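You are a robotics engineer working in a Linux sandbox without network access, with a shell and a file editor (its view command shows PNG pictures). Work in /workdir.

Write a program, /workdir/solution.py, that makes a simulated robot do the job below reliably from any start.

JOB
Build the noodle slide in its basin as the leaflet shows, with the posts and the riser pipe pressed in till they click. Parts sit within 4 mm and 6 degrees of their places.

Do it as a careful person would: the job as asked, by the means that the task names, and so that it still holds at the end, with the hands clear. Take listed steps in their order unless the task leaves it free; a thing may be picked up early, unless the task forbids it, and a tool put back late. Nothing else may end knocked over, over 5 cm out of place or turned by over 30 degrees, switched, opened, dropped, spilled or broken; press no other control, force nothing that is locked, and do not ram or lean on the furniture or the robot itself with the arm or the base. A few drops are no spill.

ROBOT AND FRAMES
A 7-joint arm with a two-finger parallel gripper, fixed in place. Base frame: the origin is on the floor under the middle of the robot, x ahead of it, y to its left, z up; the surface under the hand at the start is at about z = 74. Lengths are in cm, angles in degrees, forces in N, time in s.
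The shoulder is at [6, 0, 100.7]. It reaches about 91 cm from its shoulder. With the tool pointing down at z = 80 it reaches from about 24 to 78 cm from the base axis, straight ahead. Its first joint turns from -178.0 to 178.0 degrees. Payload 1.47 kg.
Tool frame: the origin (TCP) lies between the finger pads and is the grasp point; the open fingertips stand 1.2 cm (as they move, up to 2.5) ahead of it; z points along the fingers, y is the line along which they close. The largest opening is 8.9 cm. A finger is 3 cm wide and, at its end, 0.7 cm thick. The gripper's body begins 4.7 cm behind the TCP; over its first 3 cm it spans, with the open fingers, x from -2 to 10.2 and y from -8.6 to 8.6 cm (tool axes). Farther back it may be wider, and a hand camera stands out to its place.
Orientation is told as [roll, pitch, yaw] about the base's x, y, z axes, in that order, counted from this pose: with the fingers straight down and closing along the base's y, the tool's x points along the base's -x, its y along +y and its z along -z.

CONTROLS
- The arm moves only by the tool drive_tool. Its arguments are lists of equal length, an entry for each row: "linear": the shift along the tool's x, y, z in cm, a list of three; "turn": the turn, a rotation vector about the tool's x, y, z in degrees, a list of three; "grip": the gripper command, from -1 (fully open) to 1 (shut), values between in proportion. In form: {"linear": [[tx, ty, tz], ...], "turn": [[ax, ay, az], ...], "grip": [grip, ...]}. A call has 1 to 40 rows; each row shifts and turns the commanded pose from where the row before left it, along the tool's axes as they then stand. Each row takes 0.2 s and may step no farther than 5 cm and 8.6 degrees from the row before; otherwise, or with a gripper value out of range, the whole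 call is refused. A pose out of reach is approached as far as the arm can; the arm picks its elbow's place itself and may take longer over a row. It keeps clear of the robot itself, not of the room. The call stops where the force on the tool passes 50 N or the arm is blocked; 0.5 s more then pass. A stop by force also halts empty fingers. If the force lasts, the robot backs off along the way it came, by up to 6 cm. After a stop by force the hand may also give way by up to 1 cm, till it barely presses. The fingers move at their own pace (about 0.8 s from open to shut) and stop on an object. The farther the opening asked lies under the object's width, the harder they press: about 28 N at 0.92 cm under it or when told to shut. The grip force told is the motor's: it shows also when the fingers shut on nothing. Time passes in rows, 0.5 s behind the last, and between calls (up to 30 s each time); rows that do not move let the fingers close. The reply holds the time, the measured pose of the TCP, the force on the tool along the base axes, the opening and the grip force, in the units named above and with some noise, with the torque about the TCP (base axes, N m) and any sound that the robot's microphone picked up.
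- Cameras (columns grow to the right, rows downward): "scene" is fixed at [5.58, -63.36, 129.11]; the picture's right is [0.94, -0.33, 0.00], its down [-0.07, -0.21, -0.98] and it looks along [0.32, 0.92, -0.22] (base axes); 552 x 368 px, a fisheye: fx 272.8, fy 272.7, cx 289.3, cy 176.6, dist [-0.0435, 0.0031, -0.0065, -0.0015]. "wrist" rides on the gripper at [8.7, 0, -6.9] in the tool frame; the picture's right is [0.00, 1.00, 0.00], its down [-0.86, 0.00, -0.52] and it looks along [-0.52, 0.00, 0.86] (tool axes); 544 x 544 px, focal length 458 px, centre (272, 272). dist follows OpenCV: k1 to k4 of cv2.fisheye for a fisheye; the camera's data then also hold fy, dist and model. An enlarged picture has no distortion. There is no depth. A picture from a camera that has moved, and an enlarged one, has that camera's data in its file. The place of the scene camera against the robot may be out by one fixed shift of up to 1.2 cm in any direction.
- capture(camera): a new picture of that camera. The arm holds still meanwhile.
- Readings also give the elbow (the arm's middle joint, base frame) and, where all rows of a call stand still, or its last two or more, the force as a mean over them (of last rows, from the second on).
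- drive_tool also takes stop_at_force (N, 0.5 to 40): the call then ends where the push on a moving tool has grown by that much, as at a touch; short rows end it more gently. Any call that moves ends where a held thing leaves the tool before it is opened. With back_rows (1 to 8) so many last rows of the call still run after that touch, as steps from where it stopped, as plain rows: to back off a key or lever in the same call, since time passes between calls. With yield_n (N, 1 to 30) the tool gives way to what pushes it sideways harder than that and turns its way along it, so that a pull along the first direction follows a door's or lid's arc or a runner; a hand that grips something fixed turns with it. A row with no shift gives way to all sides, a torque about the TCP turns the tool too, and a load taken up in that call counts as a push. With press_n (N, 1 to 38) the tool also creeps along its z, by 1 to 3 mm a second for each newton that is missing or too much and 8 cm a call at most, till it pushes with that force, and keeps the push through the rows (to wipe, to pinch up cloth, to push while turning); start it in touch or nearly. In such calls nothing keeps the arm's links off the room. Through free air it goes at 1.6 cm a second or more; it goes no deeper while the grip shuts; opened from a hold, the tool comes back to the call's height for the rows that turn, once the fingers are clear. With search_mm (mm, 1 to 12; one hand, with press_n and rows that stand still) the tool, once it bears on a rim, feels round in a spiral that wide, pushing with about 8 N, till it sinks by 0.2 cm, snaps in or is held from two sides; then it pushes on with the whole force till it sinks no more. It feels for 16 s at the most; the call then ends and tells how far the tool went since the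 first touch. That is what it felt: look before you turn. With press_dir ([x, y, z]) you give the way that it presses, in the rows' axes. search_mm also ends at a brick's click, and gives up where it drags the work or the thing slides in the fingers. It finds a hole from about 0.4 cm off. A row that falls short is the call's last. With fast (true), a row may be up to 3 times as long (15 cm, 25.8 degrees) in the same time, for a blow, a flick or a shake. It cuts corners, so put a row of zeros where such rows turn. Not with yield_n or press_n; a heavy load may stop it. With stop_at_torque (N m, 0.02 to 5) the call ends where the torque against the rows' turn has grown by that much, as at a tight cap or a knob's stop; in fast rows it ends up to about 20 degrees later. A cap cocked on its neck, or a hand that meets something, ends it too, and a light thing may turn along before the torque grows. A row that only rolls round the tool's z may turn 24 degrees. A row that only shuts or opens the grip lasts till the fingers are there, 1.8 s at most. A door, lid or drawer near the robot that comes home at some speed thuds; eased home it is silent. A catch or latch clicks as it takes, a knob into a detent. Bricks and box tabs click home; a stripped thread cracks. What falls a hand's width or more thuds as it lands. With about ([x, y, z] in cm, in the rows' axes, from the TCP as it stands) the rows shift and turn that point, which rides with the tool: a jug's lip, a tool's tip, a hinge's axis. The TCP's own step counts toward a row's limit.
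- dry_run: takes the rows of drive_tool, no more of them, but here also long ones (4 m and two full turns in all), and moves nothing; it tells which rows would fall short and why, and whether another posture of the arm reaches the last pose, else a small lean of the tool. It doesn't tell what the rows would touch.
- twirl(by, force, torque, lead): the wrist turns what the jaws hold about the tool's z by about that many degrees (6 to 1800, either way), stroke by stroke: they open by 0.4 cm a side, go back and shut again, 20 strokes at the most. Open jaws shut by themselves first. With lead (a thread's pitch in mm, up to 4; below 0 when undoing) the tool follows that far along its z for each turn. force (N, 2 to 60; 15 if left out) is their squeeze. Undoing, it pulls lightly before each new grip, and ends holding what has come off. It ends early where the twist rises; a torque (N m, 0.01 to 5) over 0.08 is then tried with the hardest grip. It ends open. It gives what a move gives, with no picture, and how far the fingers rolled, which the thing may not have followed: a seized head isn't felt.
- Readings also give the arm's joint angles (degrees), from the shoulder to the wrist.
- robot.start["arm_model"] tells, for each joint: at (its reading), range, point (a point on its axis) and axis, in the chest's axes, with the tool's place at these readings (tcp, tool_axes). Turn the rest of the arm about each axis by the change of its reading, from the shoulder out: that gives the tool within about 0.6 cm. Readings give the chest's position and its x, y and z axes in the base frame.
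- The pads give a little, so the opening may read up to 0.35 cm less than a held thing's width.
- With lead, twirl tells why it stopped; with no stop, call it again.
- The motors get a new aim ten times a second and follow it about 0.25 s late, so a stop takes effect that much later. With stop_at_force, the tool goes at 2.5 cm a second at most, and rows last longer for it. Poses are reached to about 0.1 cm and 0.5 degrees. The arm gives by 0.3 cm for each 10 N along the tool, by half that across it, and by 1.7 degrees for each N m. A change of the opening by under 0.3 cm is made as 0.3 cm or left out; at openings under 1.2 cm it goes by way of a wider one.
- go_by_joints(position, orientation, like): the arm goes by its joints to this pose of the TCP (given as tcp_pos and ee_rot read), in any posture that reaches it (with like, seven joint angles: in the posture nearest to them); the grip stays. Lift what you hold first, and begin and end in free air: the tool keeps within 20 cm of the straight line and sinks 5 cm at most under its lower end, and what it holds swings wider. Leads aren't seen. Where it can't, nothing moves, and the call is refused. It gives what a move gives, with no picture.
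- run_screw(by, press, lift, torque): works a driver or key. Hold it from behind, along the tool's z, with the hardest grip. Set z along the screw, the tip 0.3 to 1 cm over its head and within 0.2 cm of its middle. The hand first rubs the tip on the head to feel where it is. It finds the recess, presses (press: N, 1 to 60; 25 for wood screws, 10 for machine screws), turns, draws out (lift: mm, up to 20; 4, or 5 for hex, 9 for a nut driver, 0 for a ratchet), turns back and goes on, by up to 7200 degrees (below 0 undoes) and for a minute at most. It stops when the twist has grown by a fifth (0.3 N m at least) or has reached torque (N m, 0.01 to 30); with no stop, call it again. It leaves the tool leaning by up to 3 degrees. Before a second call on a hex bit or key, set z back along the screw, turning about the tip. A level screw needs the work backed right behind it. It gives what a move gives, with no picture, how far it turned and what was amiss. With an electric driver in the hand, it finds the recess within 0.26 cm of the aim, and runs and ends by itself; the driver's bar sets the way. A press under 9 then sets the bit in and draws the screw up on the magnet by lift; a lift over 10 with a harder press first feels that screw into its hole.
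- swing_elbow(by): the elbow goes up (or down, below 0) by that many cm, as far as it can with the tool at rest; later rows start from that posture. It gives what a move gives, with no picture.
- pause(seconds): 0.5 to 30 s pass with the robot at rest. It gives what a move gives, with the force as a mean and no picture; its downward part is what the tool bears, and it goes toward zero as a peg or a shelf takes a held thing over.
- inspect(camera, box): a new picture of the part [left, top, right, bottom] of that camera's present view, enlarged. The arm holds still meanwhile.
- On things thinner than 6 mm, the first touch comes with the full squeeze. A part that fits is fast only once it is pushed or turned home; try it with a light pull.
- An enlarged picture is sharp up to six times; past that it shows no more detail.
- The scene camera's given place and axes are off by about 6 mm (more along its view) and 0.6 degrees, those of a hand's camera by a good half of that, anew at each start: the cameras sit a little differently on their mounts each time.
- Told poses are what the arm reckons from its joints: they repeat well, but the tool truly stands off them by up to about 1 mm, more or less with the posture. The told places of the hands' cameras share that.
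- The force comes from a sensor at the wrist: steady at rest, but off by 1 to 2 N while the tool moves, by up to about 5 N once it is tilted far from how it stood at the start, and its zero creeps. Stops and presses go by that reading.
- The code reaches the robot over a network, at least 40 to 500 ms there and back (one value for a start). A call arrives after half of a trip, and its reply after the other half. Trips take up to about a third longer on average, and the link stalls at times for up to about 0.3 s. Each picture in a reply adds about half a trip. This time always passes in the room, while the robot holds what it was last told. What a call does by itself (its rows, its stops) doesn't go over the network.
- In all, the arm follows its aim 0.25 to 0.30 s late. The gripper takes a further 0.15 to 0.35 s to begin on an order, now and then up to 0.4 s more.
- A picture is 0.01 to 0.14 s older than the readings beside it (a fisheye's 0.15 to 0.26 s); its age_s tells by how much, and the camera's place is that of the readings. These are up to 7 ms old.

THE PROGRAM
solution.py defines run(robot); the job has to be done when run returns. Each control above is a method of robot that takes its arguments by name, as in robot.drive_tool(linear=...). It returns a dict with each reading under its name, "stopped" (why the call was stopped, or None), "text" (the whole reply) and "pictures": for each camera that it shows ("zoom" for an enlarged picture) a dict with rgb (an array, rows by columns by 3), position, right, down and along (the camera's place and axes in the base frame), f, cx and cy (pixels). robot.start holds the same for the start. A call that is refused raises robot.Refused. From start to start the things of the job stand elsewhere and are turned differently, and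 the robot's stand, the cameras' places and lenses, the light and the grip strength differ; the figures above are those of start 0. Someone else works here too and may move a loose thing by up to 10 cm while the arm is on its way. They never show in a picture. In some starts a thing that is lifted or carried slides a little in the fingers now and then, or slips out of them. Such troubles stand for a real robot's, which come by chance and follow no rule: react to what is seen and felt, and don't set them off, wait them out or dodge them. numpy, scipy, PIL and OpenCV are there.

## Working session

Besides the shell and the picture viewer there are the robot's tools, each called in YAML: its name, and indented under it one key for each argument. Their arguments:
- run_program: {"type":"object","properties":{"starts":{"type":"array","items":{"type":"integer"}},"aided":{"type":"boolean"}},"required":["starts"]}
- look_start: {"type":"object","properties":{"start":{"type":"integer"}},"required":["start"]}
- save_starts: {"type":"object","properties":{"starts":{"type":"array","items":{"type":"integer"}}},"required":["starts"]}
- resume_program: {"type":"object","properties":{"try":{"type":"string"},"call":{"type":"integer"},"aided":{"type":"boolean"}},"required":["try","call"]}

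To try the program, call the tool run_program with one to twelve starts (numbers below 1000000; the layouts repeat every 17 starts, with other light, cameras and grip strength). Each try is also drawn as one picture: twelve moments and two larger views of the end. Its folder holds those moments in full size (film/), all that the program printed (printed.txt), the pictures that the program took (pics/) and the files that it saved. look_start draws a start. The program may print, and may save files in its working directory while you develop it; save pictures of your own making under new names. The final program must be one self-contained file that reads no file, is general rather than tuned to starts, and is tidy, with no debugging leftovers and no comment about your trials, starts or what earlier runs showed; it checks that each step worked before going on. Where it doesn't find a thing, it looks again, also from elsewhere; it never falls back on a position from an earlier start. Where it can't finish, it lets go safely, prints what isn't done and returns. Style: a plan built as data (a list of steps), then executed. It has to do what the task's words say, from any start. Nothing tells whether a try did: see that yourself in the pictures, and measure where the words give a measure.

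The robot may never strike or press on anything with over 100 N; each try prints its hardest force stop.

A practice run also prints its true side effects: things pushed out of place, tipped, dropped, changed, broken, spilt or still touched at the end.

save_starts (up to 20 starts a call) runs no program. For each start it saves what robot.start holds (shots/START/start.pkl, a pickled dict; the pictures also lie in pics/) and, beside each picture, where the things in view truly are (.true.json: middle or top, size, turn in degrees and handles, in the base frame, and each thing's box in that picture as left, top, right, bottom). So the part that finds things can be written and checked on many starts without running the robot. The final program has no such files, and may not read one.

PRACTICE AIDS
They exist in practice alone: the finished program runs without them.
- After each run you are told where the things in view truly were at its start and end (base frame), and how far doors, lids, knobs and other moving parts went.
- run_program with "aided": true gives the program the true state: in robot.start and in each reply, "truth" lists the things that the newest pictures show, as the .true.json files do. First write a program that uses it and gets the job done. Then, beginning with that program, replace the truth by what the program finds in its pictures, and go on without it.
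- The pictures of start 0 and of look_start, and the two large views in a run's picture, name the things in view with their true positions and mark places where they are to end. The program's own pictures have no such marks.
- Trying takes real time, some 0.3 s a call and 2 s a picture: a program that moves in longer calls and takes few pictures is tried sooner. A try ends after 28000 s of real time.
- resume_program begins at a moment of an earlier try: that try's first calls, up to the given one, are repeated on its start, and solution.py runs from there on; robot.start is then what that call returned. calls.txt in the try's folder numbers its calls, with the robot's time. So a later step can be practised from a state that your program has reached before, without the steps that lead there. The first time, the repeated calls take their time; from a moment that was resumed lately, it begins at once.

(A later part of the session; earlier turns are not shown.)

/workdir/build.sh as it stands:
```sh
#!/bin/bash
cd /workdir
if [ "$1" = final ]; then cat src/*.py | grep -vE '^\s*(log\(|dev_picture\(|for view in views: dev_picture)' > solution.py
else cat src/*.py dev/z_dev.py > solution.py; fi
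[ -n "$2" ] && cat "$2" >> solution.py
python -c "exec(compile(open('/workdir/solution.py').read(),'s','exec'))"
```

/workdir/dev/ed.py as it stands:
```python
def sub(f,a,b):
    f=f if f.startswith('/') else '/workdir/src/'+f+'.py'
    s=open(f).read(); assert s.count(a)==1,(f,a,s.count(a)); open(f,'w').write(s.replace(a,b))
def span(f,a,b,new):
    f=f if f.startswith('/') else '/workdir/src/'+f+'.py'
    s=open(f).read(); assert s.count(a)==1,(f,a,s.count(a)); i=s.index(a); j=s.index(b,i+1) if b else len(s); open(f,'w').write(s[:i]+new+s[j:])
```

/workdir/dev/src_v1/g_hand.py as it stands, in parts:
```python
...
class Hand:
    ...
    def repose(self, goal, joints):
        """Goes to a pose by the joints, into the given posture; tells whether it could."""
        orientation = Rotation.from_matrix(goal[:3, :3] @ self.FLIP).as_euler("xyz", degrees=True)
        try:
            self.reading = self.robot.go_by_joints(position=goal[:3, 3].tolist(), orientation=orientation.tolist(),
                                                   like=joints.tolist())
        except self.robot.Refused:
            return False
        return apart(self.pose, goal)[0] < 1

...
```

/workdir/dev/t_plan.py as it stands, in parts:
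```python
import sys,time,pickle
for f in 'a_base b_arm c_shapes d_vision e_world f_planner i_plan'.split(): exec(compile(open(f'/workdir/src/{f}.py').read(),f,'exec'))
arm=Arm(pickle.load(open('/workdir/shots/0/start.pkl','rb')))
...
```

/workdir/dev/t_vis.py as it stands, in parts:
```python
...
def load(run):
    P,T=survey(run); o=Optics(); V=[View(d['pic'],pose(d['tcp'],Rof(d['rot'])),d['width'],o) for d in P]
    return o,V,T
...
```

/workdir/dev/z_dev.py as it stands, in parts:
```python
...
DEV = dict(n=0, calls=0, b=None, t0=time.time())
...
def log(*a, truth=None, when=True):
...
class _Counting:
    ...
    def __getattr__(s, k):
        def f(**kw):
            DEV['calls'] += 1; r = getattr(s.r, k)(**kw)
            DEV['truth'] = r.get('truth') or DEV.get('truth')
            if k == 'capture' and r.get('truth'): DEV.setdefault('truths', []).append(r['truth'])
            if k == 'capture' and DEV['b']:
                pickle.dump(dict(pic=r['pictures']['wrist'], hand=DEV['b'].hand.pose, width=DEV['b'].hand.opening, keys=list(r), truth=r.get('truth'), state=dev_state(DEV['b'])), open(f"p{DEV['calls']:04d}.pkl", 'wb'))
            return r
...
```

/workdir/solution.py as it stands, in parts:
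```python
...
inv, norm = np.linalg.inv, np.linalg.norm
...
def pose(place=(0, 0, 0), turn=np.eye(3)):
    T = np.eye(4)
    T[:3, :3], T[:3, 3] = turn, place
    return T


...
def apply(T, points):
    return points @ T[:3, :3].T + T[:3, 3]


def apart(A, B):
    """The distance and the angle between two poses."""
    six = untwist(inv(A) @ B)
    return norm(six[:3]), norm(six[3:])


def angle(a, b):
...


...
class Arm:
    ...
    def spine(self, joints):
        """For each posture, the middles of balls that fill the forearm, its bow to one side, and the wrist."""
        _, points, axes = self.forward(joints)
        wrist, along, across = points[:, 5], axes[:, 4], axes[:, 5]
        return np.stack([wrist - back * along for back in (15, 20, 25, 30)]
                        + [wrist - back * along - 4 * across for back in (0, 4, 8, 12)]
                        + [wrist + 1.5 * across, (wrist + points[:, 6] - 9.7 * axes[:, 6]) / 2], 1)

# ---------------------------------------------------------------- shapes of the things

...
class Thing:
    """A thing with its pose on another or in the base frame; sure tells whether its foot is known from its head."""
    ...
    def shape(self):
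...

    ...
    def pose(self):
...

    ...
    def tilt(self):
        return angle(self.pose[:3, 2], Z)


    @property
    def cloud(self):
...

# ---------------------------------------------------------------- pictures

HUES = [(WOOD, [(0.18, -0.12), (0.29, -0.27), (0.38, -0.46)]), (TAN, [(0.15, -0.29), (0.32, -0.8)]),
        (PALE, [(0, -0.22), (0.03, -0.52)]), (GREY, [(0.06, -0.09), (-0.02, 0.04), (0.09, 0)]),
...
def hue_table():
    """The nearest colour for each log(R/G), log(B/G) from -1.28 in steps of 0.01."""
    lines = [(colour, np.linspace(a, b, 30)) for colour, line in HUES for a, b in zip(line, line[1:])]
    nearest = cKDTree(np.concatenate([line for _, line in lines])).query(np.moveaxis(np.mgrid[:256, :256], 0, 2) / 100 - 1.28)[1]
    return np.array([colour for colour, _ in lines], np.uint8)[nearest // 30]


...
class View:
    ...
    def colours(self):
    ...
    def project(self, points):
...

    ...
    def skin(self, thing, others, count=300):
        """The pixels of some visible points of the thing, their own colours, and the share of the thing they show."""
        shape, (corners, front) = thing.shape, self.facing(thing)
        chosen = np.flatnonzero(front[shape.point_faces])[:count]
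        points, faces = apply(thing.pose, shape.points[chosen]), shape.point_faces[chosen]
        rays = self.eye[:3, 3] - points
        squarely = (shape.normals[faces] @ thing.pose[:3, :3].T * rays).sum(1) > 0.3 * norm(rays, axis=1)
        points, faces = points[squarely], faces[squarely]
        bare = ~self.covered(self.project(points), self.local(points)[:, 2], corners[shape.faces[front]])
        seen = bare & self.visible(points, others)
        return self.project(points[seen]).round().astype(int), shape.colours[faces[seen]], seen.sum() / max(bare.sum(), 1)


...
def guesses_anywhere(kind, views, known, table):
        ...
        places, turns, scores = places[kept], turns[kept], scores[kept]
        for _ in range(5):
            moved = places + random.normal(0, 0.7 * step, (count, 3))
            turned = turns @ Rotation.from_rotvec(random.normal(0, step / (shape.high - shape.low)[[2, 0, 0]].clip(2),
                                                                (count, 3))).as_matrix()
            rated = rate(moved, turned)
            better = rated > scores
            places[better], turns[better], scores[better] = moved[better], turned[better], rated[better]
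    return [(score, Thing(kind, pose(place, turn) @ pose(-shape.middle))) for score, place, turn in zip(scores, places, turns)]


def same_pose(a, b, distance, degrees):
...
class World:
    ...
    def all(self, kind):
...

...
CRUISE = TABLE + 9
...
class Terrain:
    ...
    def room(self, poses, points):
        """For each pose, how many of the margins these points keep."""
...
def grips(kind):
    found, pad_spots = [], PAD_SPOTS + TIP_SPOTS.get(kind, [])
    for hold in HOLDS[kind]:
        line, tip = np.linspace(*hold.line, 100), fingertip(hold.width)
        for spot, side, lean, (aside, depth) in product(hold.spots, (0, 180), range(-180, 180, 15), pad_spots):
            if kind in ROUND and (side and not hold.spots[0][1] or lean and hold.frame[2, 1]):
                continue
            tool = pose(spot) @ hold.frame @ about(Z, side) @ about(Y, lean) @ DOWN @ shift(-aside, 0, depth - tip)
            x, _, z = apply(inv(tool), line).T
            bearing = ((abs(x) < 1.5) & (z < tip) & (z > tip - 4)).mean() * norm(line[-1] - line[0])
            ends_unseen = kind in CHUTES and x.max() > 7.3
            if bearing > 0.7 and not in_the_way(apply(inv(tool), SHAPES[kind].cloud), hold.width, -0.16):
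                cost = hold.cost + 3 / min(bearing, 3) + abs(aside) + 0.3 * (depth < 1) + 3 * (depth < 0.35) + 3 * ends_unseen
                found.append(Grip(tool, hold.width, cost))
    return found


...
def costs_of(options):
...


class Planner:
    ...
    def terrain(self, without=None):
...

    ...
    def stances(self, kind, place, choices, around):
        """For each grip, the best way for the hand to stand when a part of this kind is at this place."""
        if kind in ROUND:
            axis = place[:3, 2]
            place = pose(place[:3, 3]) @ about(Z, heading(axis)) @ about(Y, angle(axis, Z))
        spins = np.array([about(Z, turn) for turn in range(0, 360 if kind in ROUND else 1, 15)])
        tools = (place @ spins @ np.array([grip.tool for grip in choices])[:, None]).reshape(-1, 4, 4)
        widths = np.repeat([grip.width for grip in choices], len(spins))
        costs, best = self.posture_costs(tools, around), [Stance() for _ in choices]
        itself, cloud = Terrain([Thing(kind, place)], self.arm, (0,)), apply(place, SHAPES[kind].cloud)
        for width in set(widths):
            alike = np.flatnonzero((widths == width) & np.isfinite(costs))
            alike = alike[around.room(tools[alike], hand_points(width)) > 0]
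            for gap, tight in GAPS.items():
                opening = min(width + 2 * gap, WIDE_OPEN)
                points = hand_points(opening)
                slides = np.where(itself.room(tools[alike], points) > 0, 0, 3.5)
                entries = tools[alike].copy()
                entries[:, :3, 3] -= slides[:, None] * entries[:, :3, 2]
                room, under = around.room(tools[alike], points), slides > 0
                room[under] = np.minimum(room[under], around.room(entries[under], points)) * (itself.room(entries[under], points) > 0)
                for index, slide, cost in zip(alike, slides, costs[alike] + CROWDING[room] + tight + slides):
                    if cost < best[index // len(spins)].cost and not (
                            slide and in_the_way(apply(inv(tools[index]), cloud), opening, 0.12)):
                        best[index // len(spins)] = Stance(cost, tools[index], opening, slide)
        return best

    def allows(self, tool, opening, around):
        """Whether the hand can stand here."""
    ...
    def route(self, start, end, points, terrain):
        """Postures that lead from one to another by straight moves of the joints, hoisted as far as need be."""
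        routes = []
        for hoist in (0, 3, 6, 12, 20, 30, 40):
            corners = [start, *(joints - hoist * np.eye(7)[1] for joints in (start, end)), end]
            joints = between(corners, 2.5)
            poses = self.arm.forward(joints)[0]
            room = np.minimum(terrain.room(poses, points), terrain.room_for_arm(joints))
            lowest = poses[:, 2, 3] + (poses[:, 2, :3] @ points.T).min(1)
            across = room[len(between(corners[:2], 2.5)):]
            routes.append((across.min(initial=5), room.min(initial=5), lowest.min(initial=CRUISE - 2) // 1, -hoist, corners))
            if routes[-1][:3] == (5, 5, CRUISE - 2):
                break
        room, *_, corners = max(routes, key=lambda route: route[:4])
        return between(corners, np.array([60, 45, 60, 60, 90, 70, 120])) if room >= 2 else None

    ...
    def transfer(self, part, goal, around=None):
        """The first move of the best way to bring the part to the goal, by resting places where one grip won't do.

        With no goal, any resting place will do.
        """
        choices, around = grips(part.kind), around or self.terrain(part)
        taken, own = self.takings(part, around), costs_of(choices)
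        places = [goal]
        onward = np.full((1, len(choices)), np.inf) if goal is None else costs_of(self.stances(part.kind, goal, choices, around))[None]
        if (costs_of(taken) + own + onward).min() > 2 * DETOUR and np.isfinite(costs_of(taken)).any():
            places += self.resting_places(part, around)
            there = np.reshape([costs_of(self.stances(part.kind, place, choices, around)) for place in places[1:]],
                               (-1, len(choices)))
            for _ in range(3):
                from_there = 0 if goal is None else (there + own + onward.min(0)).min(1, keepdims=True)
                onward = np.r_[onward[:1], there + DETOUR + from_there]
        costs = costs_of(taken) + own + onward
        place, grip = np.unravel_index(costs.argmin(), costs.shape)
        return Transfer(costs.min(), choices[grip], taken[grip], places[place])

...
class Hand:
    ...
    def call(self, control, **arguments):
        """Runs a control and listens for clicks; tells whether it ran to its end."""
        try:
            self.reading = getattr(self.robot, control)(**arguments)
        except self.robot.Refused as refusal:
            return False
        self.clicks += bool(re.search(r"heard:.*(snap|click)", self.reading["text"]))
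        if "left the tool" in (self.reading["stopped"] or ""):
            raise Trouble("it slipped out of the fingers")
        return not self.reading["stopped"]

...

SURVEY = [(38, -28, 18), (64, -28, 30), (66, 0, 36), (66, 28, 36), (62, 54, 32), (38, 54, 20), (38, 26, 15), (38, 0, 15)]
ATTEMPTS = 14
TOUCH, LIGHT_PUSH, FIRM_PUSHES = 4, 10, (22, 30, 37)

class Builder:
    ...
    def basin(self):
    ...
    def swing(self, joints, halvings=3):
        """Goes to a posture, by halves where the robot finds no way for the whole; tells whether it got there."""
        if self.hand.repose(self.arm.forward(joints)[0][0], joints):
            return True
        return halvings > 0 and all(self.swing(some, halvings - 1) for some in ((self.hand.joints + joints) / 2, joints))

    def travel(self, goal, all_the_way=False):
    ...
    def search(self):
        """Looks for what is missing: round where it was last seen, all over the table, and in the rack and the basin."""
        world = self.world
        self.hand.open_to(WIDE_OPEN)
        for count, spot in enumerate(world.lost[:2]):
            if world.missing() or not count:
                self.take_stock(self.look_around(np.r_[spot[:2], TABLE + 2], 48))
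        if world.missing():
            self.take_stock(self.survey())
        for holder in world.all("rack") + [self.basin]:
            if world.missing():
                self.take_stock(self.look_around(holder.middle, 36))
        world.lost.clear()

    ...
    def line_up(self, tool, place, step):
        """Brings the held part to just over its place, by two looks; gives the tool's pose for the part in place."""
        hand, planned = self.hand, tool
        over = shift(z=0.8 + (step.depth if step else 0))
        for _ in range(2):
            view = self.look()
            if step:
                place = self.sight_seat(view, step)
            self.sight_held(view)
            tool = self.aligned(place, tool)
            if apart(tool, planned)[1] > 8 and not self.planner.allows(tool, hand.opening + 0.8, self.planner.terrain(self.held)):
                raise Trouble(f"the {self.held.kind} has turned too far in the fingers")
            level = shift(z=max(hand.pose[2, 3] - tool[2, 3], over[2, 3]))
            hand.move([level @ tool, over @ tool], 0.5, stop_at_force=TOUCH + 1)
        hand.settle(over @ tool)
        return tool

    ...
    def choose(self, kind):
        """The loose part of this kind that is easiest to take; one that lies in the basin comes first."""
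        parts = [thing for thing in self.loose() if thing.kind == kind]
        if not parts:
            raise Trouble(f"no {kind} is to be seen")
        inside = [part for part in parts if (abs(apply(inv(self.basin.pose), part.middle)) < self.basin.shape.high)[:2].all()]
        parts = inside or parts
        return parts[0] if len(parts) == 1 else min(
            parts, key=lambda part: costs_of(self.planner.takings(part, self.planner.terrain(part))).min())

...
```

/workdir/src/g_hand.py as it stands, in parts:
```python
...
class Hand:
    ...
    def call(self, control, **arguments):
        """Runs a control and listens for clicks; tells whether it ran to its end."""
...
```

```bash
cd /workdir && cp -r src dev/src_v2 && cd dev && cat > /tmp/e.py <<'EOF'
from ed import *
sub('d_vision','''    nearest = cKDTree(np.concatenate([line for _, line in lines])).query(np.moveaxis(np.mgrid[:256, :256], 0, 2) / 100 - 1.28)[1]
''','''    grid = np.moveaxis(np.mgrid[:256, :256], 0, 2) / 100 - 1.28
    nearest = cKDTree(np.concatenate([line for _, line in lines])).query(grid)[1]
''')
sub('d_vision','''        return self.project(points[seen]).round().astype(int), shape.colours[faces[seen]], seen.sum() / max(bare.sum(), 1)
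''','''        pixels = self.project(points[seen]).round().astype(int)
        return pixels, shape.colours[faces[seen]], seen.sum() / max(bare.sum(), 1)
''')
sub('d_vision','''    return [(score, Thing(kind, pose(place, turn) @ pose(-shape.middle))) for score, place, turn in zip(scores, places, turns)]
''','''    return [(score, Thing(kind, pose(place, turn) @ pose(-shape.middle)))
            for score, place, turn in zip(scores, places, turns)]
''')
sub('f_planner','''                cost = hold.cost + 3 / min(bearing, 3) + abs(aside) + 0.3 * (depth < 1) + 3 * (depth < 0.35) + 3 * ends_unseen
''','''                shallow = 0.3 * (depth < 1) + 3 * (depth < 0.35)
                cost = hold.cost + 3 / min(bearing, 3) + abs(aside) + shallow + 3 * ends_unseen
''')
sub('f_planner','''                room[under] = np.minimum(room[under], around.room(entries[under], points)) * (itself.room(entries[under], points) > 0)
''','''                room[under] = np.minimum(room[under], around.room(entries[under], points))
                room[under] *= itself.room(entries[under], points) > 0
''')
sub('f_planner','''            routes.append((across.min(initial=5), room.min(initial=5), lowest.min(initial=CRUISE - 2) // 1, -hoist, corners))
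            if routes[-1][:3] == (5, 5, CRUISE - 2):
''','''            merit = across.min(initial=5), room.min(initial=5), lowest.min(initial=CRUISE - 2) // 1
            routes.append((*merit, -hoist, corners))
            if merit == (5, 5, CRUISE - 2):
''')
sub('f_planner','''        places = [goal]
        onward = np.full((1, len(choices)), np.inf) if goal is None else costs_of(self.stances(part.kind, goal, choices, around))[None]
''','''        places, onward = [goal], np.full((1, len(choices)), np.inf)
        if goal is not None:
            onward[0] = costs_of(self.stances(part.kind, goal, choices, around))
''')
sub('h_builder','''SURVEY = [(38, -28, 18), (64, -28, 30), (66, 0, 36), (66, 28, 36), (62, 54, 32), (38, 54, 20), (38, 26, 15), (38, 0, 15)]
''','''SURVEY = [(38, -28, 18), (64, -28, 30), (66, 0, 36), (66, 28, 36),
          (62, 54, 32), (38, 54, 20), (38, 26, 15), (38, 0, 15)]
''')
sub('h_builder','''        return halvings > 0 and all(self.swing(some, halvings - 1) for some in ((self.hand.joints + joints) / 2, joints))
''','''        halfway = (self.hand.joints + joints) / 2
        return halvings > 0 and self.swing(halfway, halvings - 1) and self.swing(joints, halvings - 1)
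''')
sub('h_builder','''"""Looks for what is missing: round where it was last seen, all over the table, and in the rack and the basin."""''','''"""Looks for what is missing: round where it was last seen, all over the table, in the rack and the basin."""''')
sub('h_builder','''            if apart(tool, planned)[1] > 8 and not self.planner.allows(tool, hand.opening + 0.8, self.planner.terrain(self.held)):
''','''            if apart(tool, planned)[1] > 8 and not planner.allows(tool, hand.opening + 0.8, planner.terrain(self.held)):
''')
sub('h_builder','''        hand, planned = self.hand, tool
''','''        hand, planner, planned = self.hand, self.planner, tool
''')
sub('h_builder','''        inside = [part for part in parts if (abs(apply(inv(self.basin.pose), part.middle)) < self.basin.shape.high)[:2].all()]
        parts = inside or parts
''','''        rim, into_basin = self.basin.shape.high[:2], inv(self.basin.pose)
        parts = [part for part in parts if (abs(apply(into_basin, part.middle)[:2]) < rim).all()] or parts
''')
sub('g_hand','''        except self.robot.Refused as refusal:
            log("refused", control, str(refusal)[:200], self.joints, self.pose[:3, 3], *(np.array(arguments[k]) for k in ("like", "position") if k in arguments))
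''','''        except self.robot.Refused:
''')
sub('/workdir/dev/z_dev.py','''            DEV['calls'] += 1; r = getattr(s.r, k)(**kw)
''','''            DEV['calls'] += 1
            try: r = getattr(s.r, k)(**kw)
            except s.Refused as e:
                log("refused", k, str(e)[:200], DEV['b'].hand.joints, *(np.array(kw[j]) for j in ("like", "position") if j in kw)); raise
''')
sub('c_shapes','''        return angle(self.pose[:3, 2], Z)


''','''        return angle(self.pose[:3, 2], Z)

''')
sub('b_arm','''- 9.7 * axes[:, 6]) / 2], 1)
''','''- 9.7 * axes[:, 6]) / 2], 1)

''')
sub('d_vision','''

# ---------------------------------------------------------------- pictures''' if False else '''# ---------------------------------------------------------------- pictures''','''
# ---------------------------------------------------------------- pictures''')
EOF
python /tmp/e.py; cd ..; ./build.sh final; awk 'length>120 {print FILENAME":"FNR": "$0}' solution.py; grep -n -B3 -A2 '^# ------' solution.py | cat -A | cut -c1-90 | head -120
```

```text
solution.py:365:     nearest = cKDTree(np.concatenate([line for _, line in lines])).query(np.moveaxis(np.mgrid[:256, :256], 0, 2) / 100 - 1.28)[1]
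solution.py:535:         return self.project(points[seen]).round().astype(int), shape.colours[faces[seen]], seen.sum() / max(bare.sum(), 1)
solution.py:777:     return [(score, Thing(kind, pose(place, turn) @ pose(-shape.middle))) for score, place, turn in zip(scores, places, turns)]
solution.py:1134:                 cost = hold.cost + 3 / min(bearing, 3) + abs(aside) + 0.3 * (depth < 1) + 3 * (depth < 0.35) + 3 * ends_unseen
solution.py:1216:                 room[under] = np.minimum(room[under], around.room(entries[under], points)) * (itself.room(entries[under], points) > 0)
solution.py:1262:             routes.append((across.min(initial=5), room.min(initial=5), lowest.min(initial=CRUISE - 2) // 1, -hoist, corners))
solution.py:1317:         onward = np.full((1, len(choices)), np.inf) if goal is None else costs_of(self.stances(part.kind, goal, choices, around))[None]
solution.py:1435: SURVEY = [(38, -28, 18), (64, -28, 30), (66, 0, 36), (66, 28, 36), (62, 54, 32), (38, 54, 20), (38, 26, 15), (38, 0, 15)]
solution.py:1474:         return halvings > 0 and all(self.swing(some, halvings - 1) for some in ((self.hand.joints + joints) / 2, joints))
solution.py:1560:         """Looks for what is missing: round where it was last seen, all over the table, and in the rack and the basin."""
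solution.py:1682:             if apart(tool, planned)[1] > 8 and not self.planner.allows(tool, hand.opening + 0.8, self.planner.terrain(self.held)):
solution.py:1778:         inside = [part for part in parts if (abs(apply(inv(self.basin.pose), part.middle)) < self.basin.shape.high)[:2].all()]
19-inv, norm = np.linalg.inv, np.linalg.norm$
20-$
21-$
22:# ---------------------------------------------------------------- poses$
23-$
24-def spin(axis, degrees):$
--$
70-    return (degrees + 180) % 360 - 180$
71-$
72-$
73:# ---------------------------------------------------------------- the arm's kinematics
74-$
75-class Arm:$
--$
139-                        + [wrist - back * along - 4 * across for back in (0, 4, 8, 12)
140-                        + [wrist + 1.5 * across, (wrist + points[:, 6] - 9.7 * axes[:,
141-$
142:# ---------------------------------------------------------------- shapes of the thing
143-$
144-WOOD, GREEN, PALE, BLUE, RED, TAN, GREY, DARK, UNSEEN = range(9)$
--$
344-    def move_to(self, place):$
345-        self.local = place if self.on is None else inv(self.on.pose) @ place$
346-$
347:# ---------------------------------------------------------------- pictures$
348-$
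349-HUES = [(WOOD, [(0.18, -0.12), (0.29, -0.27), (0.38, -0.46)]), (TAN, [(0.15, -0.29), (
--$
535-        return self.project(points[seen]).round().astype(int), shape.colours[faces[see
536-$
537-$
538:# ---------------------------------------------------------------- fitting shapes to p
539-$
540-def best_jump(slopes, tables, weights, spread, so_far, reach):$
--$
787-    return norm(a.middle - b.middle) < distance and turned < degrees$
788-$
789-$
790:# ---------------------------------------------------------------- what is known of th
791-$
792-COUNTS = {"basin": 1, "leaflet": 1, "rack": 1, "long chute": 2, "short chute": 1, "str
--$
975-                    self.update(thing, views)$
976-$
977-$
978:# ---------------------------------------------------------------- room to move$
979-$
980-DOWN = np.diag([1.0, -1, -1, 1])$
--$
1052-        return self.above((spine[:, :, None] + belly).reshape(len(joints), spine.shap
1053-$
1054-$
1055:# ---------------------------------------------------------------- ways to hold the t
1056-$
1057-@dataclass$
--$
1337-                and not all(self.allows(end.tool, end.opening, Terrain([other], self.
1338-$
1339-$
1340:# ---------------------------------------------------------------- moving the hand$
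1341-$
1342-class Trouble(Exception):$
--$
1430-        return View(self.robot.capture(camera="wrist")["pictures"]["wrist"], self.pos
1431-$
1432-$
1433:# ---------------------------------------------------------------- doing the steps$
1434-$
1435-SURVEY = [(38, -28, 18), (64, -28, 30), (66, 0, 36), (66, 28, 36), (62, 54, 32), (38,
--$
1828-                self.recover()$
1829-$
1830-$
1831:# ---------------------------------------------------------------- the plan$
1832-$
1833-@dataclass(eq=False)$Traceback (most recent call last):
  File "/tmp/e.py", line 1, in <module>
    from ed import *
ModuleNotFoundError: No module named 'ed'
```

```bash
cd /workdir && PYTHONPATH=dev python /tmp/e.py; ./build.sh final; awk 'length>120 {print FILENAME":"FNR": "$0}' solution.py; grep -n -B3 '^# ------' solution.py | cut -c1-60 | head -60; cat > dev/unused.py <<'EOF'
import ast,sys,re
src=open('/workdir/solution.py').read(); t=ast.parse(src)
for f in ast.walk(t):
    if isinstance(f,ast.FunctionDef):
        st={n.id for n in ast.walk(f) if isinstance(n,ast.Name) and isinstance(n.ctx,ast.Store)}|{a.arg for a in f.args.args}
        ld={n.id for n in ast.walk(f) if isinstance(n,ast.Name) and isinstance(n.ctx,ast.Load)}
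        u=st-ld-{'_','self'}
        if u: print(f.name,u)
    if isinstance(f,(ast.FunctionDef,ast.ClassDef)) and not f.name.startswith('__') and len(re.findall(r'\b'+f.name+r'\b',src))<2: print('unused',f.name)
for n in t.body:
    if isinstance(n,ast.Assign):
        for m in ast.walk(n):
            if isinstance(m,ast.Name) and isinstance(m.ctx,ast.Store) and len(re.findall(r'\b'+m.id+r'\b',src))<2: print('unused',m.id)
    if isinstance(n,(ast.Import,ast.ImportFrom)):
        for a in n.names:
            if len(re.findall(r'\b'+(a.asname or a.name)+r'\b',src))<2: print('unused import',a.name)
EOF
python dev/unused.py
```

```text
19-inv, norm = np.linalg.inv, np.linalg.norm
20-
21-
22:# -------------------------------------------------------
--
70-    return (degrees + 180) % 360 - 180
71-
72-
73:# -------------------------------------------------------
--
140-                        + [wrist + 1.5 * across, (wrist 
141-
142-
143:# ------------------------------------------------------
--
345-        self.local = place if self.on is None else inv(s
346-
347-
348:# ------------------------------------------------------
--
538-        return pixels, shape.colours[faces[seen]], seen.
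539-
540-
541:# ------------------------------------------------------
--
791-    return norm(a.middle - b.middle) < distance and turn
792-
793-
794:# ------------------------------------------------------
--
979-                    self.update(thing, views)
980-
981-
982:# ------------------------------------------------------
--
1056-        return self.above((spine[:, :, None] + belly).r
1057-
1058-
1059:# -----------------------------------------------------
--
1345-                and not all(self.allows(end.tool, end.o
1346-
1347-
1348:# -----------------------------------------------------
--
1438-        return View(self.robot.capture(camera="wrist")[
1439-
1440-
1441:# -----------------------------------------------------
--
1838-                self.recover()
1839-
1840-
1841:# -----------------------------------------------------
unused run
```

run_program:
  starts: [17,18,19,20,21,22]

```text
start 17: the program ran to its end; ended at 890 s after 526 calls; force stops 0; side effects: none; picture: runs/022_start17/film.png
truly, at the start (base frame, cm): noodle basin middle [47.8, -0.1, 76.1], turned -171.0 degrees; long chute middle [34.0, 54.3, 76.7], turned -98.0 degrees; short chute middle [69.4, 38.0, 76.5], turned 26.0 degrees; long chute middle [60.2, 52.2, 76.7], turned 1.0 degrees; relish dish middle [33.9, 36.3, 75.6], turned 174.0 degrees; relish dish middle [59.3, 24.8, 75.6], turned 68.0 degrees; relish dish middle [41.6, 32.2, 75.6], turned 61.0 degrees; pump screen middle [34.5, -40.9, 75.8], turned 75.0 degrees; water pump middle [47.1, -32.5, 77.6], turned 145.0 degrees; pump spout middle [39.9, 21.0, 75.8], turned -73.0 degrees; noodle strainer middle [42.8, -22.4, 76.2], turned -85.0 degrees; short post middle [33.9, -24.9,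 75.0], turned -165.0 degrees; short post middle [33.3, -32.5, 75.0], turned -41.0 degrees; medium post middle [60.7, -35.6, 80.0], turned -77.0 degrees; medium post middle [63.1, -22.2, 80.0], turned -77.0 degrees; tall post middle [64.1, -27.1, 82.3], turned -77.0 degrees
truly, at the end (base frame, cm): noodle basin middle [47.4, 0.2, 76.1], turned -171.0 degrees; long chute middle [43.1, 6.6, 81.8], turned 9.0 degrees; short chute middle [36.0, -3.8, 86.7], turned 99.0 degrees; long chute middle [48.7, -6.7, 91.3], turned -171.0 degrees; relish dish middle [41.2, -0.8, 79.2], turned 114.0 degrees; relish dish middle [51.4, 0.7, 79.2], turned 76.0 degrees; relish dish middle [46.2, -0.1, 79.2], turned 74.0 degrees; pump screen middle [61.8, -4.7, 76.6], turned 114.0 degrees; water pump middle [61.7, -4.7, 78.4], turned 173.0 degrees; pump spout middle [59.9, -5.0, 97.0], turned -171.0 degrees; noodle strainer middle [57.6, 7.9, 77.0], turned -157.0 degrees; short post middle [48.5, 7.4, 77.6], turned -151.0 degrees; short post middle [37.7, 5.8, 77.6], turned 106.0 degrees; medium post middle [36.6, -7.1, 80.1], turned 117.0 degrees; medium post middle [35.5, -0.3, 80.1], turned -120.0 degrees; tall post middle [54.2, -5.9, 82.3], turned 60.0 degrees
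The noodle slide is built.

start 18: the program ran to its end; ended at 1304 s after 644 calls; force stops 0; side effects: none; picture: runs/022_start18/film.png
truly, at the start (base frame, cm): noodle basin middle [41.7, 5.0, 76.1], turned -90.0 degrees; long chute middle [65.2, 28.8, 76.7], turned 1.0 degrees; short chute middle [30.4, 49.7, 76.5], turned 150.0 degrees; long chute middle [46.6, 38.0, 76.7], turned -172.0 degrees; relish dish middle [29.7, 31.7, 75.6], turned 68.0 degrees; relish dish middle [48.6, 29.8, 75.6], turned 166.0 degrees; relish dish middle [23.0, 6.0, 75.6], turned -141.0 degrees; pump screen middle [28.1, -38.4, 75.8], turned -121.0 degrees; water pump middle [25.0, -27.2, 77.6], turned -9.0 degrees; pump spout middle [57.7, 55.4, 75.8], turned -51.0 degrees; noodle strainer middle [38.6, -25.8, 76.2], turned -90.0 degrees; short post middle [31.2, -17.1, 75.0], turned 54.0 degrees; short post middle [26.6, -10.0, 75.0], turned -38.0 degrees; medium post middle [54.9, -35.8, 80.0], turned -65.0 degrees; medium post middle [54.3, -22.3, 80.0], turned -65.0 degrees; tall post middle [56.4, -26.8, 82.3], turned -65.0 degrees
truly, at the end (base frame, cm): noodle basin middle [41.6, 5.0, 76.1], turned -91.0 degrees; long chute middle [34.6, 1.8, 81.8], turned 90.0 degrees; short chute middle [43.6, -6.8, 86.7], turned 180.0 degrees; long chute middle [48.6, 5.3, 91.3], turned -91.0 degrees; relish dish middle [41.6, 9.0, 79.2], turned -23.0 degrees; relish dish middle [41.5, -1.4, 79.2], turned 93.0 degrees; relish dish middle [41.6, 3.7, 79.2], turned 139.0 degrees; pump screen middle [48.7, 18.4, 76.6], turned -33.0 degrees; water pump middle [48.6, 18.3, 78.4], turned 79.0 degrees; pump spout middle [48.6, 16.4, 97.0], turned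 -90.0 degrees; noodle strainer middle [35.6, 16.4, 77.0], turned 40.0 degrees; medium post middle [40.2, -6.8, 80.1], turned -37.0 degrees; medium post middle [47.0, -6.9, 80.1], turned 177.0 degrees; tall post middle [48.6, -0.3, 82.3], turned 31.0 degrees; tall post middle [48.7, 10.7, 82.3], turned -52.0 degrees; riser pipe middle [48.6, 18.3, 88.7], turned 22.0 degrees
Trying again: the short post does not click.
Trying again: there is no clear way.
The noodle slide is built.

start 19: the program ran to its end; ended at 1314 s after 636 calls; force stops 0; side effects: none; picture: runs/022_start19/film.png
truly, at the start (base frame, cm): noodle basin middle [47.1, 16.8, 76.1], turned -88.0 degrees; long chute middle [44.2, 39.1, 76.7], turned -180.0 degrees; short chute middle [67.9, 55.4, 76.5], turned -178.0 degrees; long chute middle [53.6, 47.0, 76.7], turned -178.0 degrees; relish dish middle [45.9, 54.5, 75.6], turned -57.0 degrees; relish dish middle [56.2, 65.5, 75.6], turned -2.0 degrees; relish dish middle [29.5, 30.0, 75.6], turned -98.0 degrees; pump screen middle [32.0, -13.7, 75.8], turned 32.0 degrees; water pump middle [36.9, -35.3, 77.6], turned -66.0 degrees; pump spout middle [38.3, 68.5, 75.8], turned -39.0 degrees; noodle strainer middle [43.9, -9.5, 76.2], turned -80.0 degrees; short post middle [43.4, -18.7, 75.0], turned 82.0 degrees; short post middle [70.9, -9.7, 75.0], turned 165.0 degrees; medium post middle [53.6, -18.2, 80.0], turned -90.0 degrees; medium post middle [58.8, -5.7, 80.0], turned -90.0 degrees; tall post middle [58.8, -10.7, 82.3], turned -90.0 degrees
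truly, at the end (base frame, cm): noodle basin middle [47.1, 16.7, 76.1], turned -88.0 degrees; long chute middle [54.1, 17.3, 91.3], turned -88.0 degrees; short chute middle [49.6, 5.0, 86.7], turned -178.0 degrees; long chute middle [40.3, 13.2, 81.8], turned 92.0 degrees; relish dish middle [47.1, 20.8, 79.2], turned -173.0 degrees; relish dish middle [47.4, 10.3, 79.2], turned -129.0 degrees; relish dish middle [47.2, 15.6, 79.2], turned -22.0 degrees; pump screen middle [53.7, 30.4, 76.6], turned 163.0 degrees; water pump middle [53.7, 30.4, 78.4], turned 53.0 degrees; pump spout middle [53.8, 28.5, 97.0], turned -90.0 degrees; noodle strainer middle [40.7, 27.8, 77.0], turned 106.0 degrees; medium post middle [53.0, 5.1, 80.1], turned -105.0 degrees; medium post middle [46.2, 4.9, 80.1], turned -160.0 degrees; tall post middle [54.3, 11.8, 82.3], turned -24.0 degrees; tall post middle [53.9, 22.8, 82.3], turned -41.0 degrees; riser pipe middle [53.7, 30.4, 88.7], turned 28.0 degrees
Trying again: the short post does not click.
Trying again: the long chute is not where it was.
The noodle slide is built.

start 20: the program ran to its end; ended at 1757 s after 808 calls; force stops 0; side effects: none; picture: runs/022_start20/film.png
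truly, at the start (base frame, cm): noodle basin middle [47.7, 11.6, 76.1], turned -91.0 degrees; long chute middle [50.2, 35.7, 76.7], turned -180.0 degrees; short chute middle [50.0, 50.6, 76.5], turned 178.0 degrees; long chute middle [49.8, 43.8, 76.7], turned 179.0 degrees; relish dish middle [35.5, 62.0, 75.6], turned 72.0 degrees; relish dish middle [30.0, 54.8, 75.6], turned 99.0 degrees; relish dish middle [27.2, 45.3, 75.6], turned 42.0 degrees; pump screen middle [41.0, -26.7, 75.8], turned -165.0 degrees; water pump middle [31.3, -12.4, 77.6], turned 163.0 degrees; noodle strainer middle [41.8, -17.2, 76.2], turned -91.0 degrees; short post middle [64.4, -37.2, 75.0], turned -157.0 degrees; short post middle [78.4, -11.1, 75.0], turned -141.0 degrees; medium post middle [52.9, -24.4, 80.0], turned -85.0 degrees; medium post middle [57.0, -11.5, 80.0], turned -85.0 degrees; tall post middle [57.4, -16.5, 82.3], turned -85.0 degrees; tall post middle [57.8, -21.5, 82.3], turned -85.0 degrees
truly, at the end (base frame, cm): noodle basin middle [47.5, 11.1, 76.1], turned -90.0 degrees; long chute middle [40.4, 7.7, 81.8], turned 90.0 degrees; short chute middle [49.5, -0.7, 86.7], turned 180.0 degrees; long chute middle [50.8, 34.2, 76.0], turned 175.0 degrees; relish dish middle [47.5, 9.9, 79.2], turned 86.0 degrees; relish dish middle [47.6, 15.1, 79.2], turned 11.0 degrees; relish dish middle [47.5, 4.7, 79.2], turned 59.0 degrees; pump screen middle [54.4, 24.5, 76.6], turned -108.0 degrees; water pump middle [54.4, 24.6, 78.4], turned -140.0 degrees; pump spout middle [56.9, 60.0, 75.8], turned -129.0 degrees; noodle strainer middle [41.4, 22.4, 77.0], turned 56.0 degrees; short post middle [40.5, 13.3, 77.6], turned -63.0 degrees; short post middle [40.4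, 2.3, 77.6], turned -22.0 degrees; medium post middle [52.9, -0.8, 80.1], turned 62.0 degrees; medium post middle [46.1, -0.7, 80.1], turned -167.0 degrees; tall post middle [54.4, 5.8, 82.3], turned -12.0 degrees
Trying again: there is no clear way.
Trying again: the short post does not click.
Trying again: the short post does not click.
Trying again: it slipped out of the fingers.
Trying again: there is no clear way.
Trying again: it slipped out of the fingers.
Trying again: there is no way to take the long chute.
Trying again: there is no way to take the long chute.
Trying again: there is no way to take the long chute.
Trying again: there is no way to take the long chute.
Trying again: there is no way to take the long chute.
Stopping: too many attempts.
Not done: step 10 (long chute), step 11 (spout)

start 21: the program ran to its end; ended at 1458 s after 946 calls; force stops 0; side effects: somen post low1 on the floor; picture: runs/022_start21/film.png
truly, at the start (base frame, cm): noodle basin middle [50.3, 25.2, 76.1], turned -78.0 degrees; long chute middle [52.4, 49.8, 76.7], turned -178.0 degrees; short chute middle [59.3, 70.0, 76.5], turned 87.0 degrees; long chute middle [50.1, 57.7, 76.7], turned -179.0 degrees; relish dish middle [28.0, 41.0, 75.6], turned -13.0 degrees; relish dish middle [34.3, 66.4, 75.6], turned 131.0 degrees; relish dish middle [33.5, 58.3, 75.6], turned 22.0 degrees; pump screen middle [33.0, -20.9, 75.8], turned -171.0 degrees; water pump middle [29.4, 4.1, 77.6], turned -114.0 degrees; pump spout middle [48.7, 70.2, 75.8], turned -106.0 degrees; noodle strainer middle [41.4, -1.3, 76.2], turned -86.0 degrees; short post middle [63.4, -5.2, 75.0], turned 146.0 degrees; short post middle [30.1, -7.8, 75.0], turned 119.0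 degrees; medium post middle [51.6, -16.7, 80.0], turned -88.0 degrees; medium post middle [56.3, -4.0, 80.0], turned -88.0 degrees; tall post middle [56.5, -9.0, 82.3], turned -88.0 degrees
truly, at the end (base frame, cm): noodle basin middle [50.3, 25.2, 76.1], turned -78.0 degrees; long chute middle [52.4, 49.8, 76.7], turned -178.0 degrees; short chute middle [59.3, 70.0, 76.5], turned 87.0 degrees; long chute middle [50.1, 57.7, 76.7], turned -179.0 degrees; relish dish middle [50.6, 24.1, 79.2], turned 61.0 degrees; relish dish middle [51.7, 19.1, 79.2], turned 47.0 degrees; relish dish middle [49.5, 29.1, 79.2], turned -30.0 degrees; pump screen middle [54.2, 39.9, 76.6], turned -73.0 degrees; water pump middle [54.3, 39.9, 78.4], turned -73.0 degrees; pump spout middle [48.7, 70.2, 75.8], turned -106.0 degrees; noodle strainer middle [41.8, 34.9, 77.0], turned 31.0 degrees; short post middle [43.0, 25.8, 77.6], turned -179.0 degrees; medium post middle [51.6, -16.7, 80.0], turned -88.0 degrees; medium post middle [56.3, -4.0, 80.0], turned -88.0 degrees; tall post middle [56.5, -9.0, 82.3], turned -88.0 degrees; tall post middle [56.7, -14.0, 82.3], turned -88.0 degrees
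Trying again: things are not where they were.
Stopping: too many attempts.
Not done: step 5 (short post), step 6 (medium post), step 6 (medium post), step 7 (riser), step 7 (tall post), step 7 (tall post), step 8 (long chute), step 9 (short chute), step 10 (long chute), step 11 (spout)

start 22: the program ran to its end; ended at 1121 s after 648 calls; force stops 0; side effects: none; picture: runs/022_start22/film.png
truly, at the start (base frame, cm): noodle basin middle [51.0, 4.8, 76.1], turned -94.0 degrees; long chute middle [44.0, 29.8, 76.7], turned -8.0 degrees; short chute middle [53.7, 45.5, 76.5], turned -180.0 degrees; long chute middle [49.1, 38.1, 76.7], turned 178.0 degrees; relish dish middle [32.4, 41.1, 75.6], turned -133.0 degrees; relish dish middle [27.9, 31.5, 75.6], turned 119.0 degrees; relish dish middle [53.5, 56.6, 75.6], turned 31.0 degrees; pump screen middle [38.8, -33.4, 75.8], turned 146.0 degrees; water pump middle [64.8, -46.8, 77.6], turned -152.0 degrees; pump spout middle [40.3, 53.6, 75.8], turned -164.0 degrees; noodle strainer middle [36.8, -22.8, 76.2], turned -5.0 degrees; short post middle [72.3, -36.4, 75.0], turned -150.0 degrees; short post middle [47.5, -43.3, 75.0], turned -39.0 degrees; medium post middle [54.4, -31.3, 80.0], turned -101.0 degrees; medium post middle [61.9, -20.0, 80.0], turned -101.0 degrees; tall post middle [60.9, -24.9, 82.3], turned -101.0 degrees
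truly, at the end (base frame, cm): noodle basin middle [51.1, 4.8, 76.1], turned -94.0 degrees; long chute middle [43.9, 2.0, 81.8], turned 86.0 degrees; short chute middle [52.4, -7.1, 86.7], turned 176.0 degrees; long chute middle [58.2, 4.6, 91.3], turned -94.0 degrees; relish dish middle [51.4, 8.9, 79.2], turned -140.0 degrees; relish dish middle [51.1, 3.7, 79.2], turned -158.0 degrees; relish dish middle [50.6, -1.6, 79.2], turned 40.0 degrees; pump screen middle [59.2, 17.8, 76.6], turned -96.0 degrees; water pump middle [59.2, 17.8, 78.4], turned -93.0 degrees; pump spout middle [59.0, 15.9, 97.0], turned -96.0 degrees; noodle strainer middle [45.8, 16.5, 77.0], turned 118.0 degrees; medium post middle [55.7, -7.3, 80.1], turned -115.0 degrees; medium post middle [48.9, -6.8, 80.1], turned 174.0 degrees; tall post middle [58.5, 10.1, 82.3], turned -94.0 degrees; tall post middle [57.7, -0.9, 82.3], turned -29.0 degrees; riser pipe middle [59.2, 17.8, 88.7], turned 9.0 degrees
Trying again: the short post does not click.
Trying again: it slipped out of the fingers.
The noodle slide is built.
```

View /workdir/runs/022_start21/film.png

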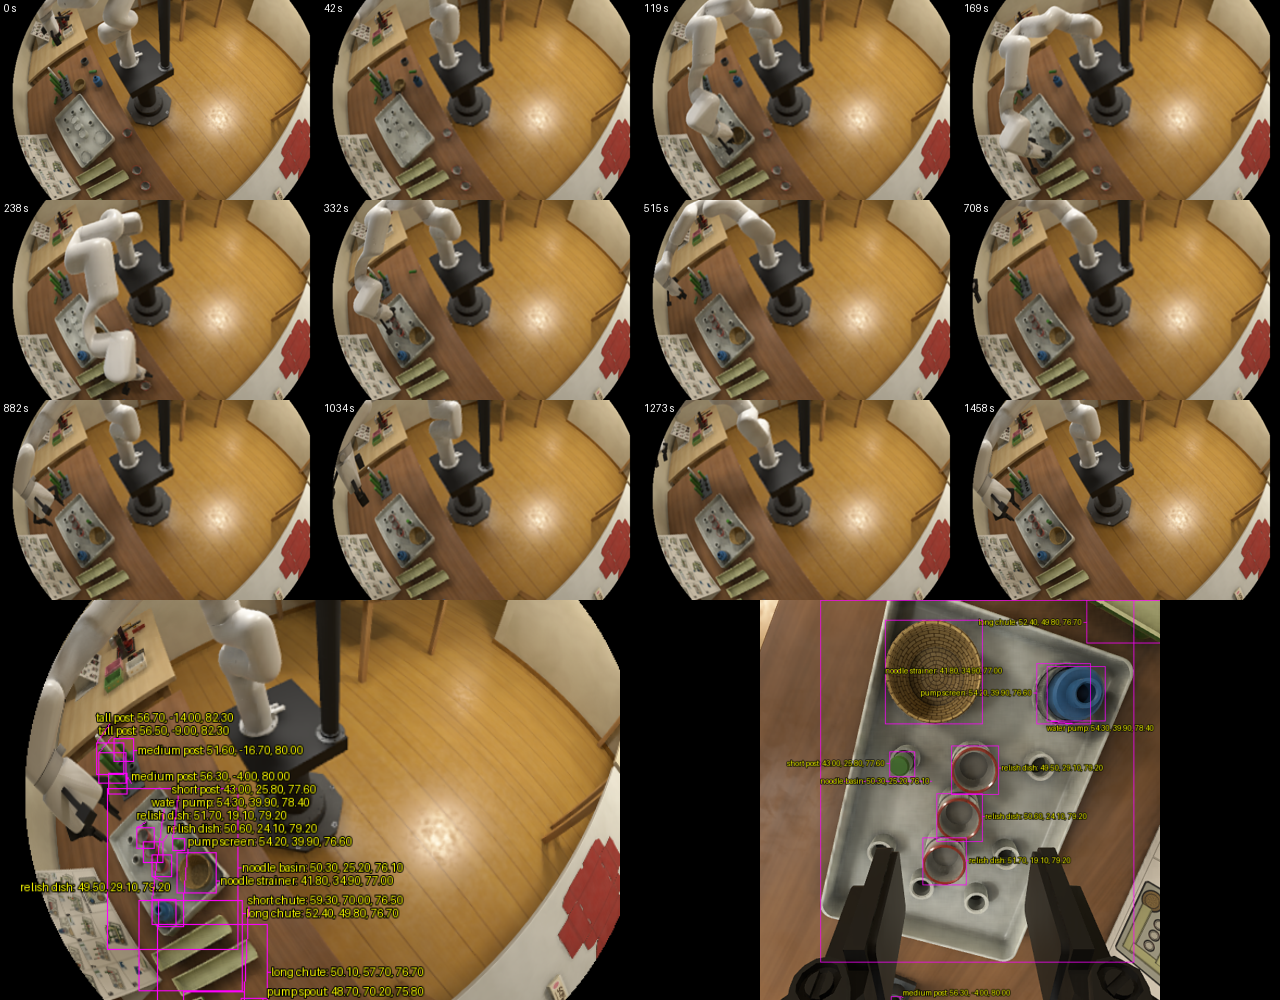

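```bash
cd /workdir/runs/022_start21 && ls | head; ls pics | wc -l; ls film; wc -l calls.txt; sed -n 1,5p calls.txt | cut -c1-250
```

```text
calls.txt
film
film.png
pics
printed.txt
solution.py
538
00_0s.png
01_42s.png
02_119s.png
03_169s.png
04_238s.png
05_332s.png
06_515s.png
07_708s.png
08_882s.png
09_1034s.png
10_1273s.png
11_1458s.png
946 calls.txt
1 0.9 s drive_tool
2 4.3 s go_by_joints
3 5.8 s go_by_joints
4 6.7 s drive_tool
5 7.0 s capture
```

```bash
cd /workdir/runs/022_start21 && awk '$2>320 && $2<520' calls.txt | tr '\n' ';' | sed 's/ s / /g; s/drive_tool/D/g; s/go_by_joints/G/g; s/capture/CAP/g'; echo; ls pics | tr '\n' ' ' | cut -c1-1500; cat /workdir/dev/mm.py; cat /workdir/dev/mont.py
```

```text
180 320.7 D;181 322.4 G;182 324.8 G;183 324.9 CAP;184 329.4 D;185 329.6 CAP;186 331.5 D;187 334.6 D;188 335.9 D;189 337.9 D;190 338.0 CAP;191 343.0 G;192 344.4 G;193 346.1 D;194 346.2 CAP;195 348.5 G;196 349.4 D;197 349.6 CAP;198 371.1 D;199 372.6 G;200 375.7 D;201 375.9 CAP;202 378.5 D;203 379.5 D;204 380.4 D;205 381.9 D;206 383.6 D;207 384.8 D;208 386.0 G;209 388.2 G;210 390.4 G;211 391.5 G;212 391.6 CAP;213 396.7 D;214 396.9 CAP;215 398.1 D;216 399.1 D;217 400.0 D;218 403.1 D;219 404.7 D;220 406.7 D;221 413.9 D;222 414.9 G;223 416.9 G;224 419.0 G;225 420.0 G;226 420.9 D;227 421.1 CAP;228 423.4 pause;229 425.1 D;230 426.6 D;231 428.9 G;232 429.8 D;233 430.0 CAP;234 432.7 G;235 433.6 D;236 433.8 CAP;237 436.3 G;238 437.3 D;239 437.4 CAP;240 439.6 G;241 440.5 D;242 440.7 CAP;243 442.7 G;244 443.6 D;245 443.8 CAP;246 446.0 G;247 447.7 D;248 447.9 CAP;249 449.6 G;250 450.5 D;251 450.7 CAP;252 453.1 G;253 454.0 D;254 454.1 CAP;255 456.6 G;256 458.3 D;257 458.5 CAP;258 460.6 G;259 461.5 D;260 461.7 CAP;261 463.6 G;262 464.6 D;263 464.7 CAP;264 471.7 G;265 474.4 G;266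 475.3 D;267 475.5 CAP;268 478.8 G;269 479.7 D;270 479.9 CAP;271 482.9 G;272 483.8 D;273 484.0 CAP;274 487.4 G;275 490.1 G;276 491.0 D;277 491.2 CAP;278 493.8 G;279 494.7 D;280 494.9 CAP;281 497.9 G;282 498.8 D;283 499.0 CAP;284 505.1 G;285 506.0 D;286 506.2 CAP;287 508.6 G;288 509.6 D;289 509.8 CAP;290 514.6 D;291 517.5 G;
000_scene.json 000_scene.png 000_wrist.json 000_wrist.png 006_wrist.json 006_wrist.png 009_wrist.json 009_wrist.png 013_wrist.json 013_wrist.png 017_wrist.json 017_wrist.png 022_wrist.json 022_wrist.png 025_wrist.json 025_wrist.png 029_wrist.json 029_wrist.png 032_wrist.json 032_wrist.png 036_wrist.json 036_wrist.png 041_wrist.json 041_wrist.png 044_wrist.json 044_wrist.png 048_wrist.json 048_wrist.png 052_wrist.json 052_wrist.png 057_wrist.json 057_wrist.png 067_wrist.json 067_wrist.png 070_wrist.json 070_wrist.png 078_wrist.json 078_wrist.png 084_wrist.json 084_wrist.png 089_wrist.json 089_wrist.png 1002_wrist.json 1002_wrist.png 101_wrist.json 101_wrist.png 104_wrist.json 104_wrist.png 112_wrist.json 112_wrist.png 119_wrist.json 119_wrist.png 123_wrist.json 123_wrist.png 133_wrist.json 133_wrist.png 136_wrist.json 136_wrist.png 144_wrist.json 144_wrist.png 147_wrist.json 147_wrist.png 152_wrist.json 152_wrist.png 161_wrist.json 161_wrist.png 163_wrist.json 163_wrist.png 171_wrist.json 171_wrist.png 175_wrist.json 175_wrist.png 178_wrist.json 178_wrist.png 187_wrist.json 187_wrist.png 189_wrist.json 189_wrist.png 197_wrist.json 197_wrist.png 201_wrist.json 201_wrist.png 204_wrist.json 204_wrist.png 214_wrist.json 214_wrist.png 216_wrist.json 216_wrist.png 222_wrist.json 222_wrist.png 226_wrist.json 226_wrist.png 230_wrist.json 230_wrist.png 235_wrist.json 235_wrist.png 247_wrist.json 247_wrist.png 249_wrist.json 249_wrist.png 263_wrist.json 263_wrist.png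 269_wrist.json 269_
import sys,cv2,numpy as np,os
run=sys.argv[1]; ims=[]
for n in sys.argv[2:]:
    f=f'/workdir/runs/{run}/v{int(n):04d}.png'
    if not os.path.exists(f):
        import pickle; im=pickle.load(open(f'/workdir/runs/{run}/p{int(n):04d}.pkl','rb'))['pic']['rgb'][...,::-1].copy()
    else: im=cv2.imread(f)
    cv2.putText(im,n,(5,20),0,0.7,(255,255,255),2); ims.append(im)
c=3 if len(ims)!=4 else 2
while len(ims)>c and len(ims)%c: ims.append(ims[0]*0)
cv2.imwrite('/workdir/pics/a.png',np.vstack([np.hstack(ims[i:i+c]) for i in range(0,len(ims),c)]))
import sys
from PIL import Image, ImageDraw
out=sys.argv[1]; cols=int(sys.argv[2]); sz=int(sys.argv[3]); fs=sys.argv[4:]
rows=(len(fs)+cols-1)//cols
W=Image.new('RGB',(cols*sz,rows*sz))
for i,f in enumerate(fs):
    a=Image.open(f).convert('RGB'); a.thumbnail((sz,sz)); ImageDraw.Draw(a).text((3,3),f.split('/')[-1],fill=(255,255,0))
    W.paste(a,((i%cols)*sz,(i//cols)*sz))
W.save(out)
```

```bash
cd /workdir && cat > dev/rp.py <<'EOF'
# rp.py RUN call... : montage of a run's own pictures by call number of the capture
import sys,glob,cv2,numpy as np,json
run=sys.argv[1]
caps=[int(l.split()[0]) for l in open(f'/workdir/runs/{run}/calls.txt') if 'capture' in l]
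fs=sorted(glob.glob(f'/workdir/runs/{run}/pics/*_wrist.png'),key=lambda f:int(f.split('/')[-1].split('_')[0]))[1:]
m=dict(zip(caps,fs)); ims=[]
for n in sys.argv[2:]:
    im=cv2.imread(m[int(n)]); cv2.putText(im,n,(5,20),0,0.7,(255,255,255),2); ims.append(im)
    print(n,m[int(n)].split('/')[-1],np.round(json.load(open(m[int(n)][:-3]+'json'))['position'],1))
c=3 if len(ims)!=4 else 2
while len(ims)>c and len(ims)%c: ims.append(ims[0]*0)
cv2.imwrite('/workdir/pics/a.png',np.vstack([np.hstack(ims[i:i+c]) for i in range(0,len(ims),c)]))
EOF
python dev/rp.py 022_start21 194 197 201 227 233 236
```

```text
194 226_wrist.png [40.2  0.5 96.7]
197 230_wrist.png [ 41.3 -14.2  96.6]
201 235_wrist.png [ 40.7 -14.   81.8]
227 263_wrist.png [ 39.6 -57.7  98.2]
233 269_wrist.png [ 13. -59. 117.]
236 272_wrist.png [ 40.9 -57.3 122.1]
```

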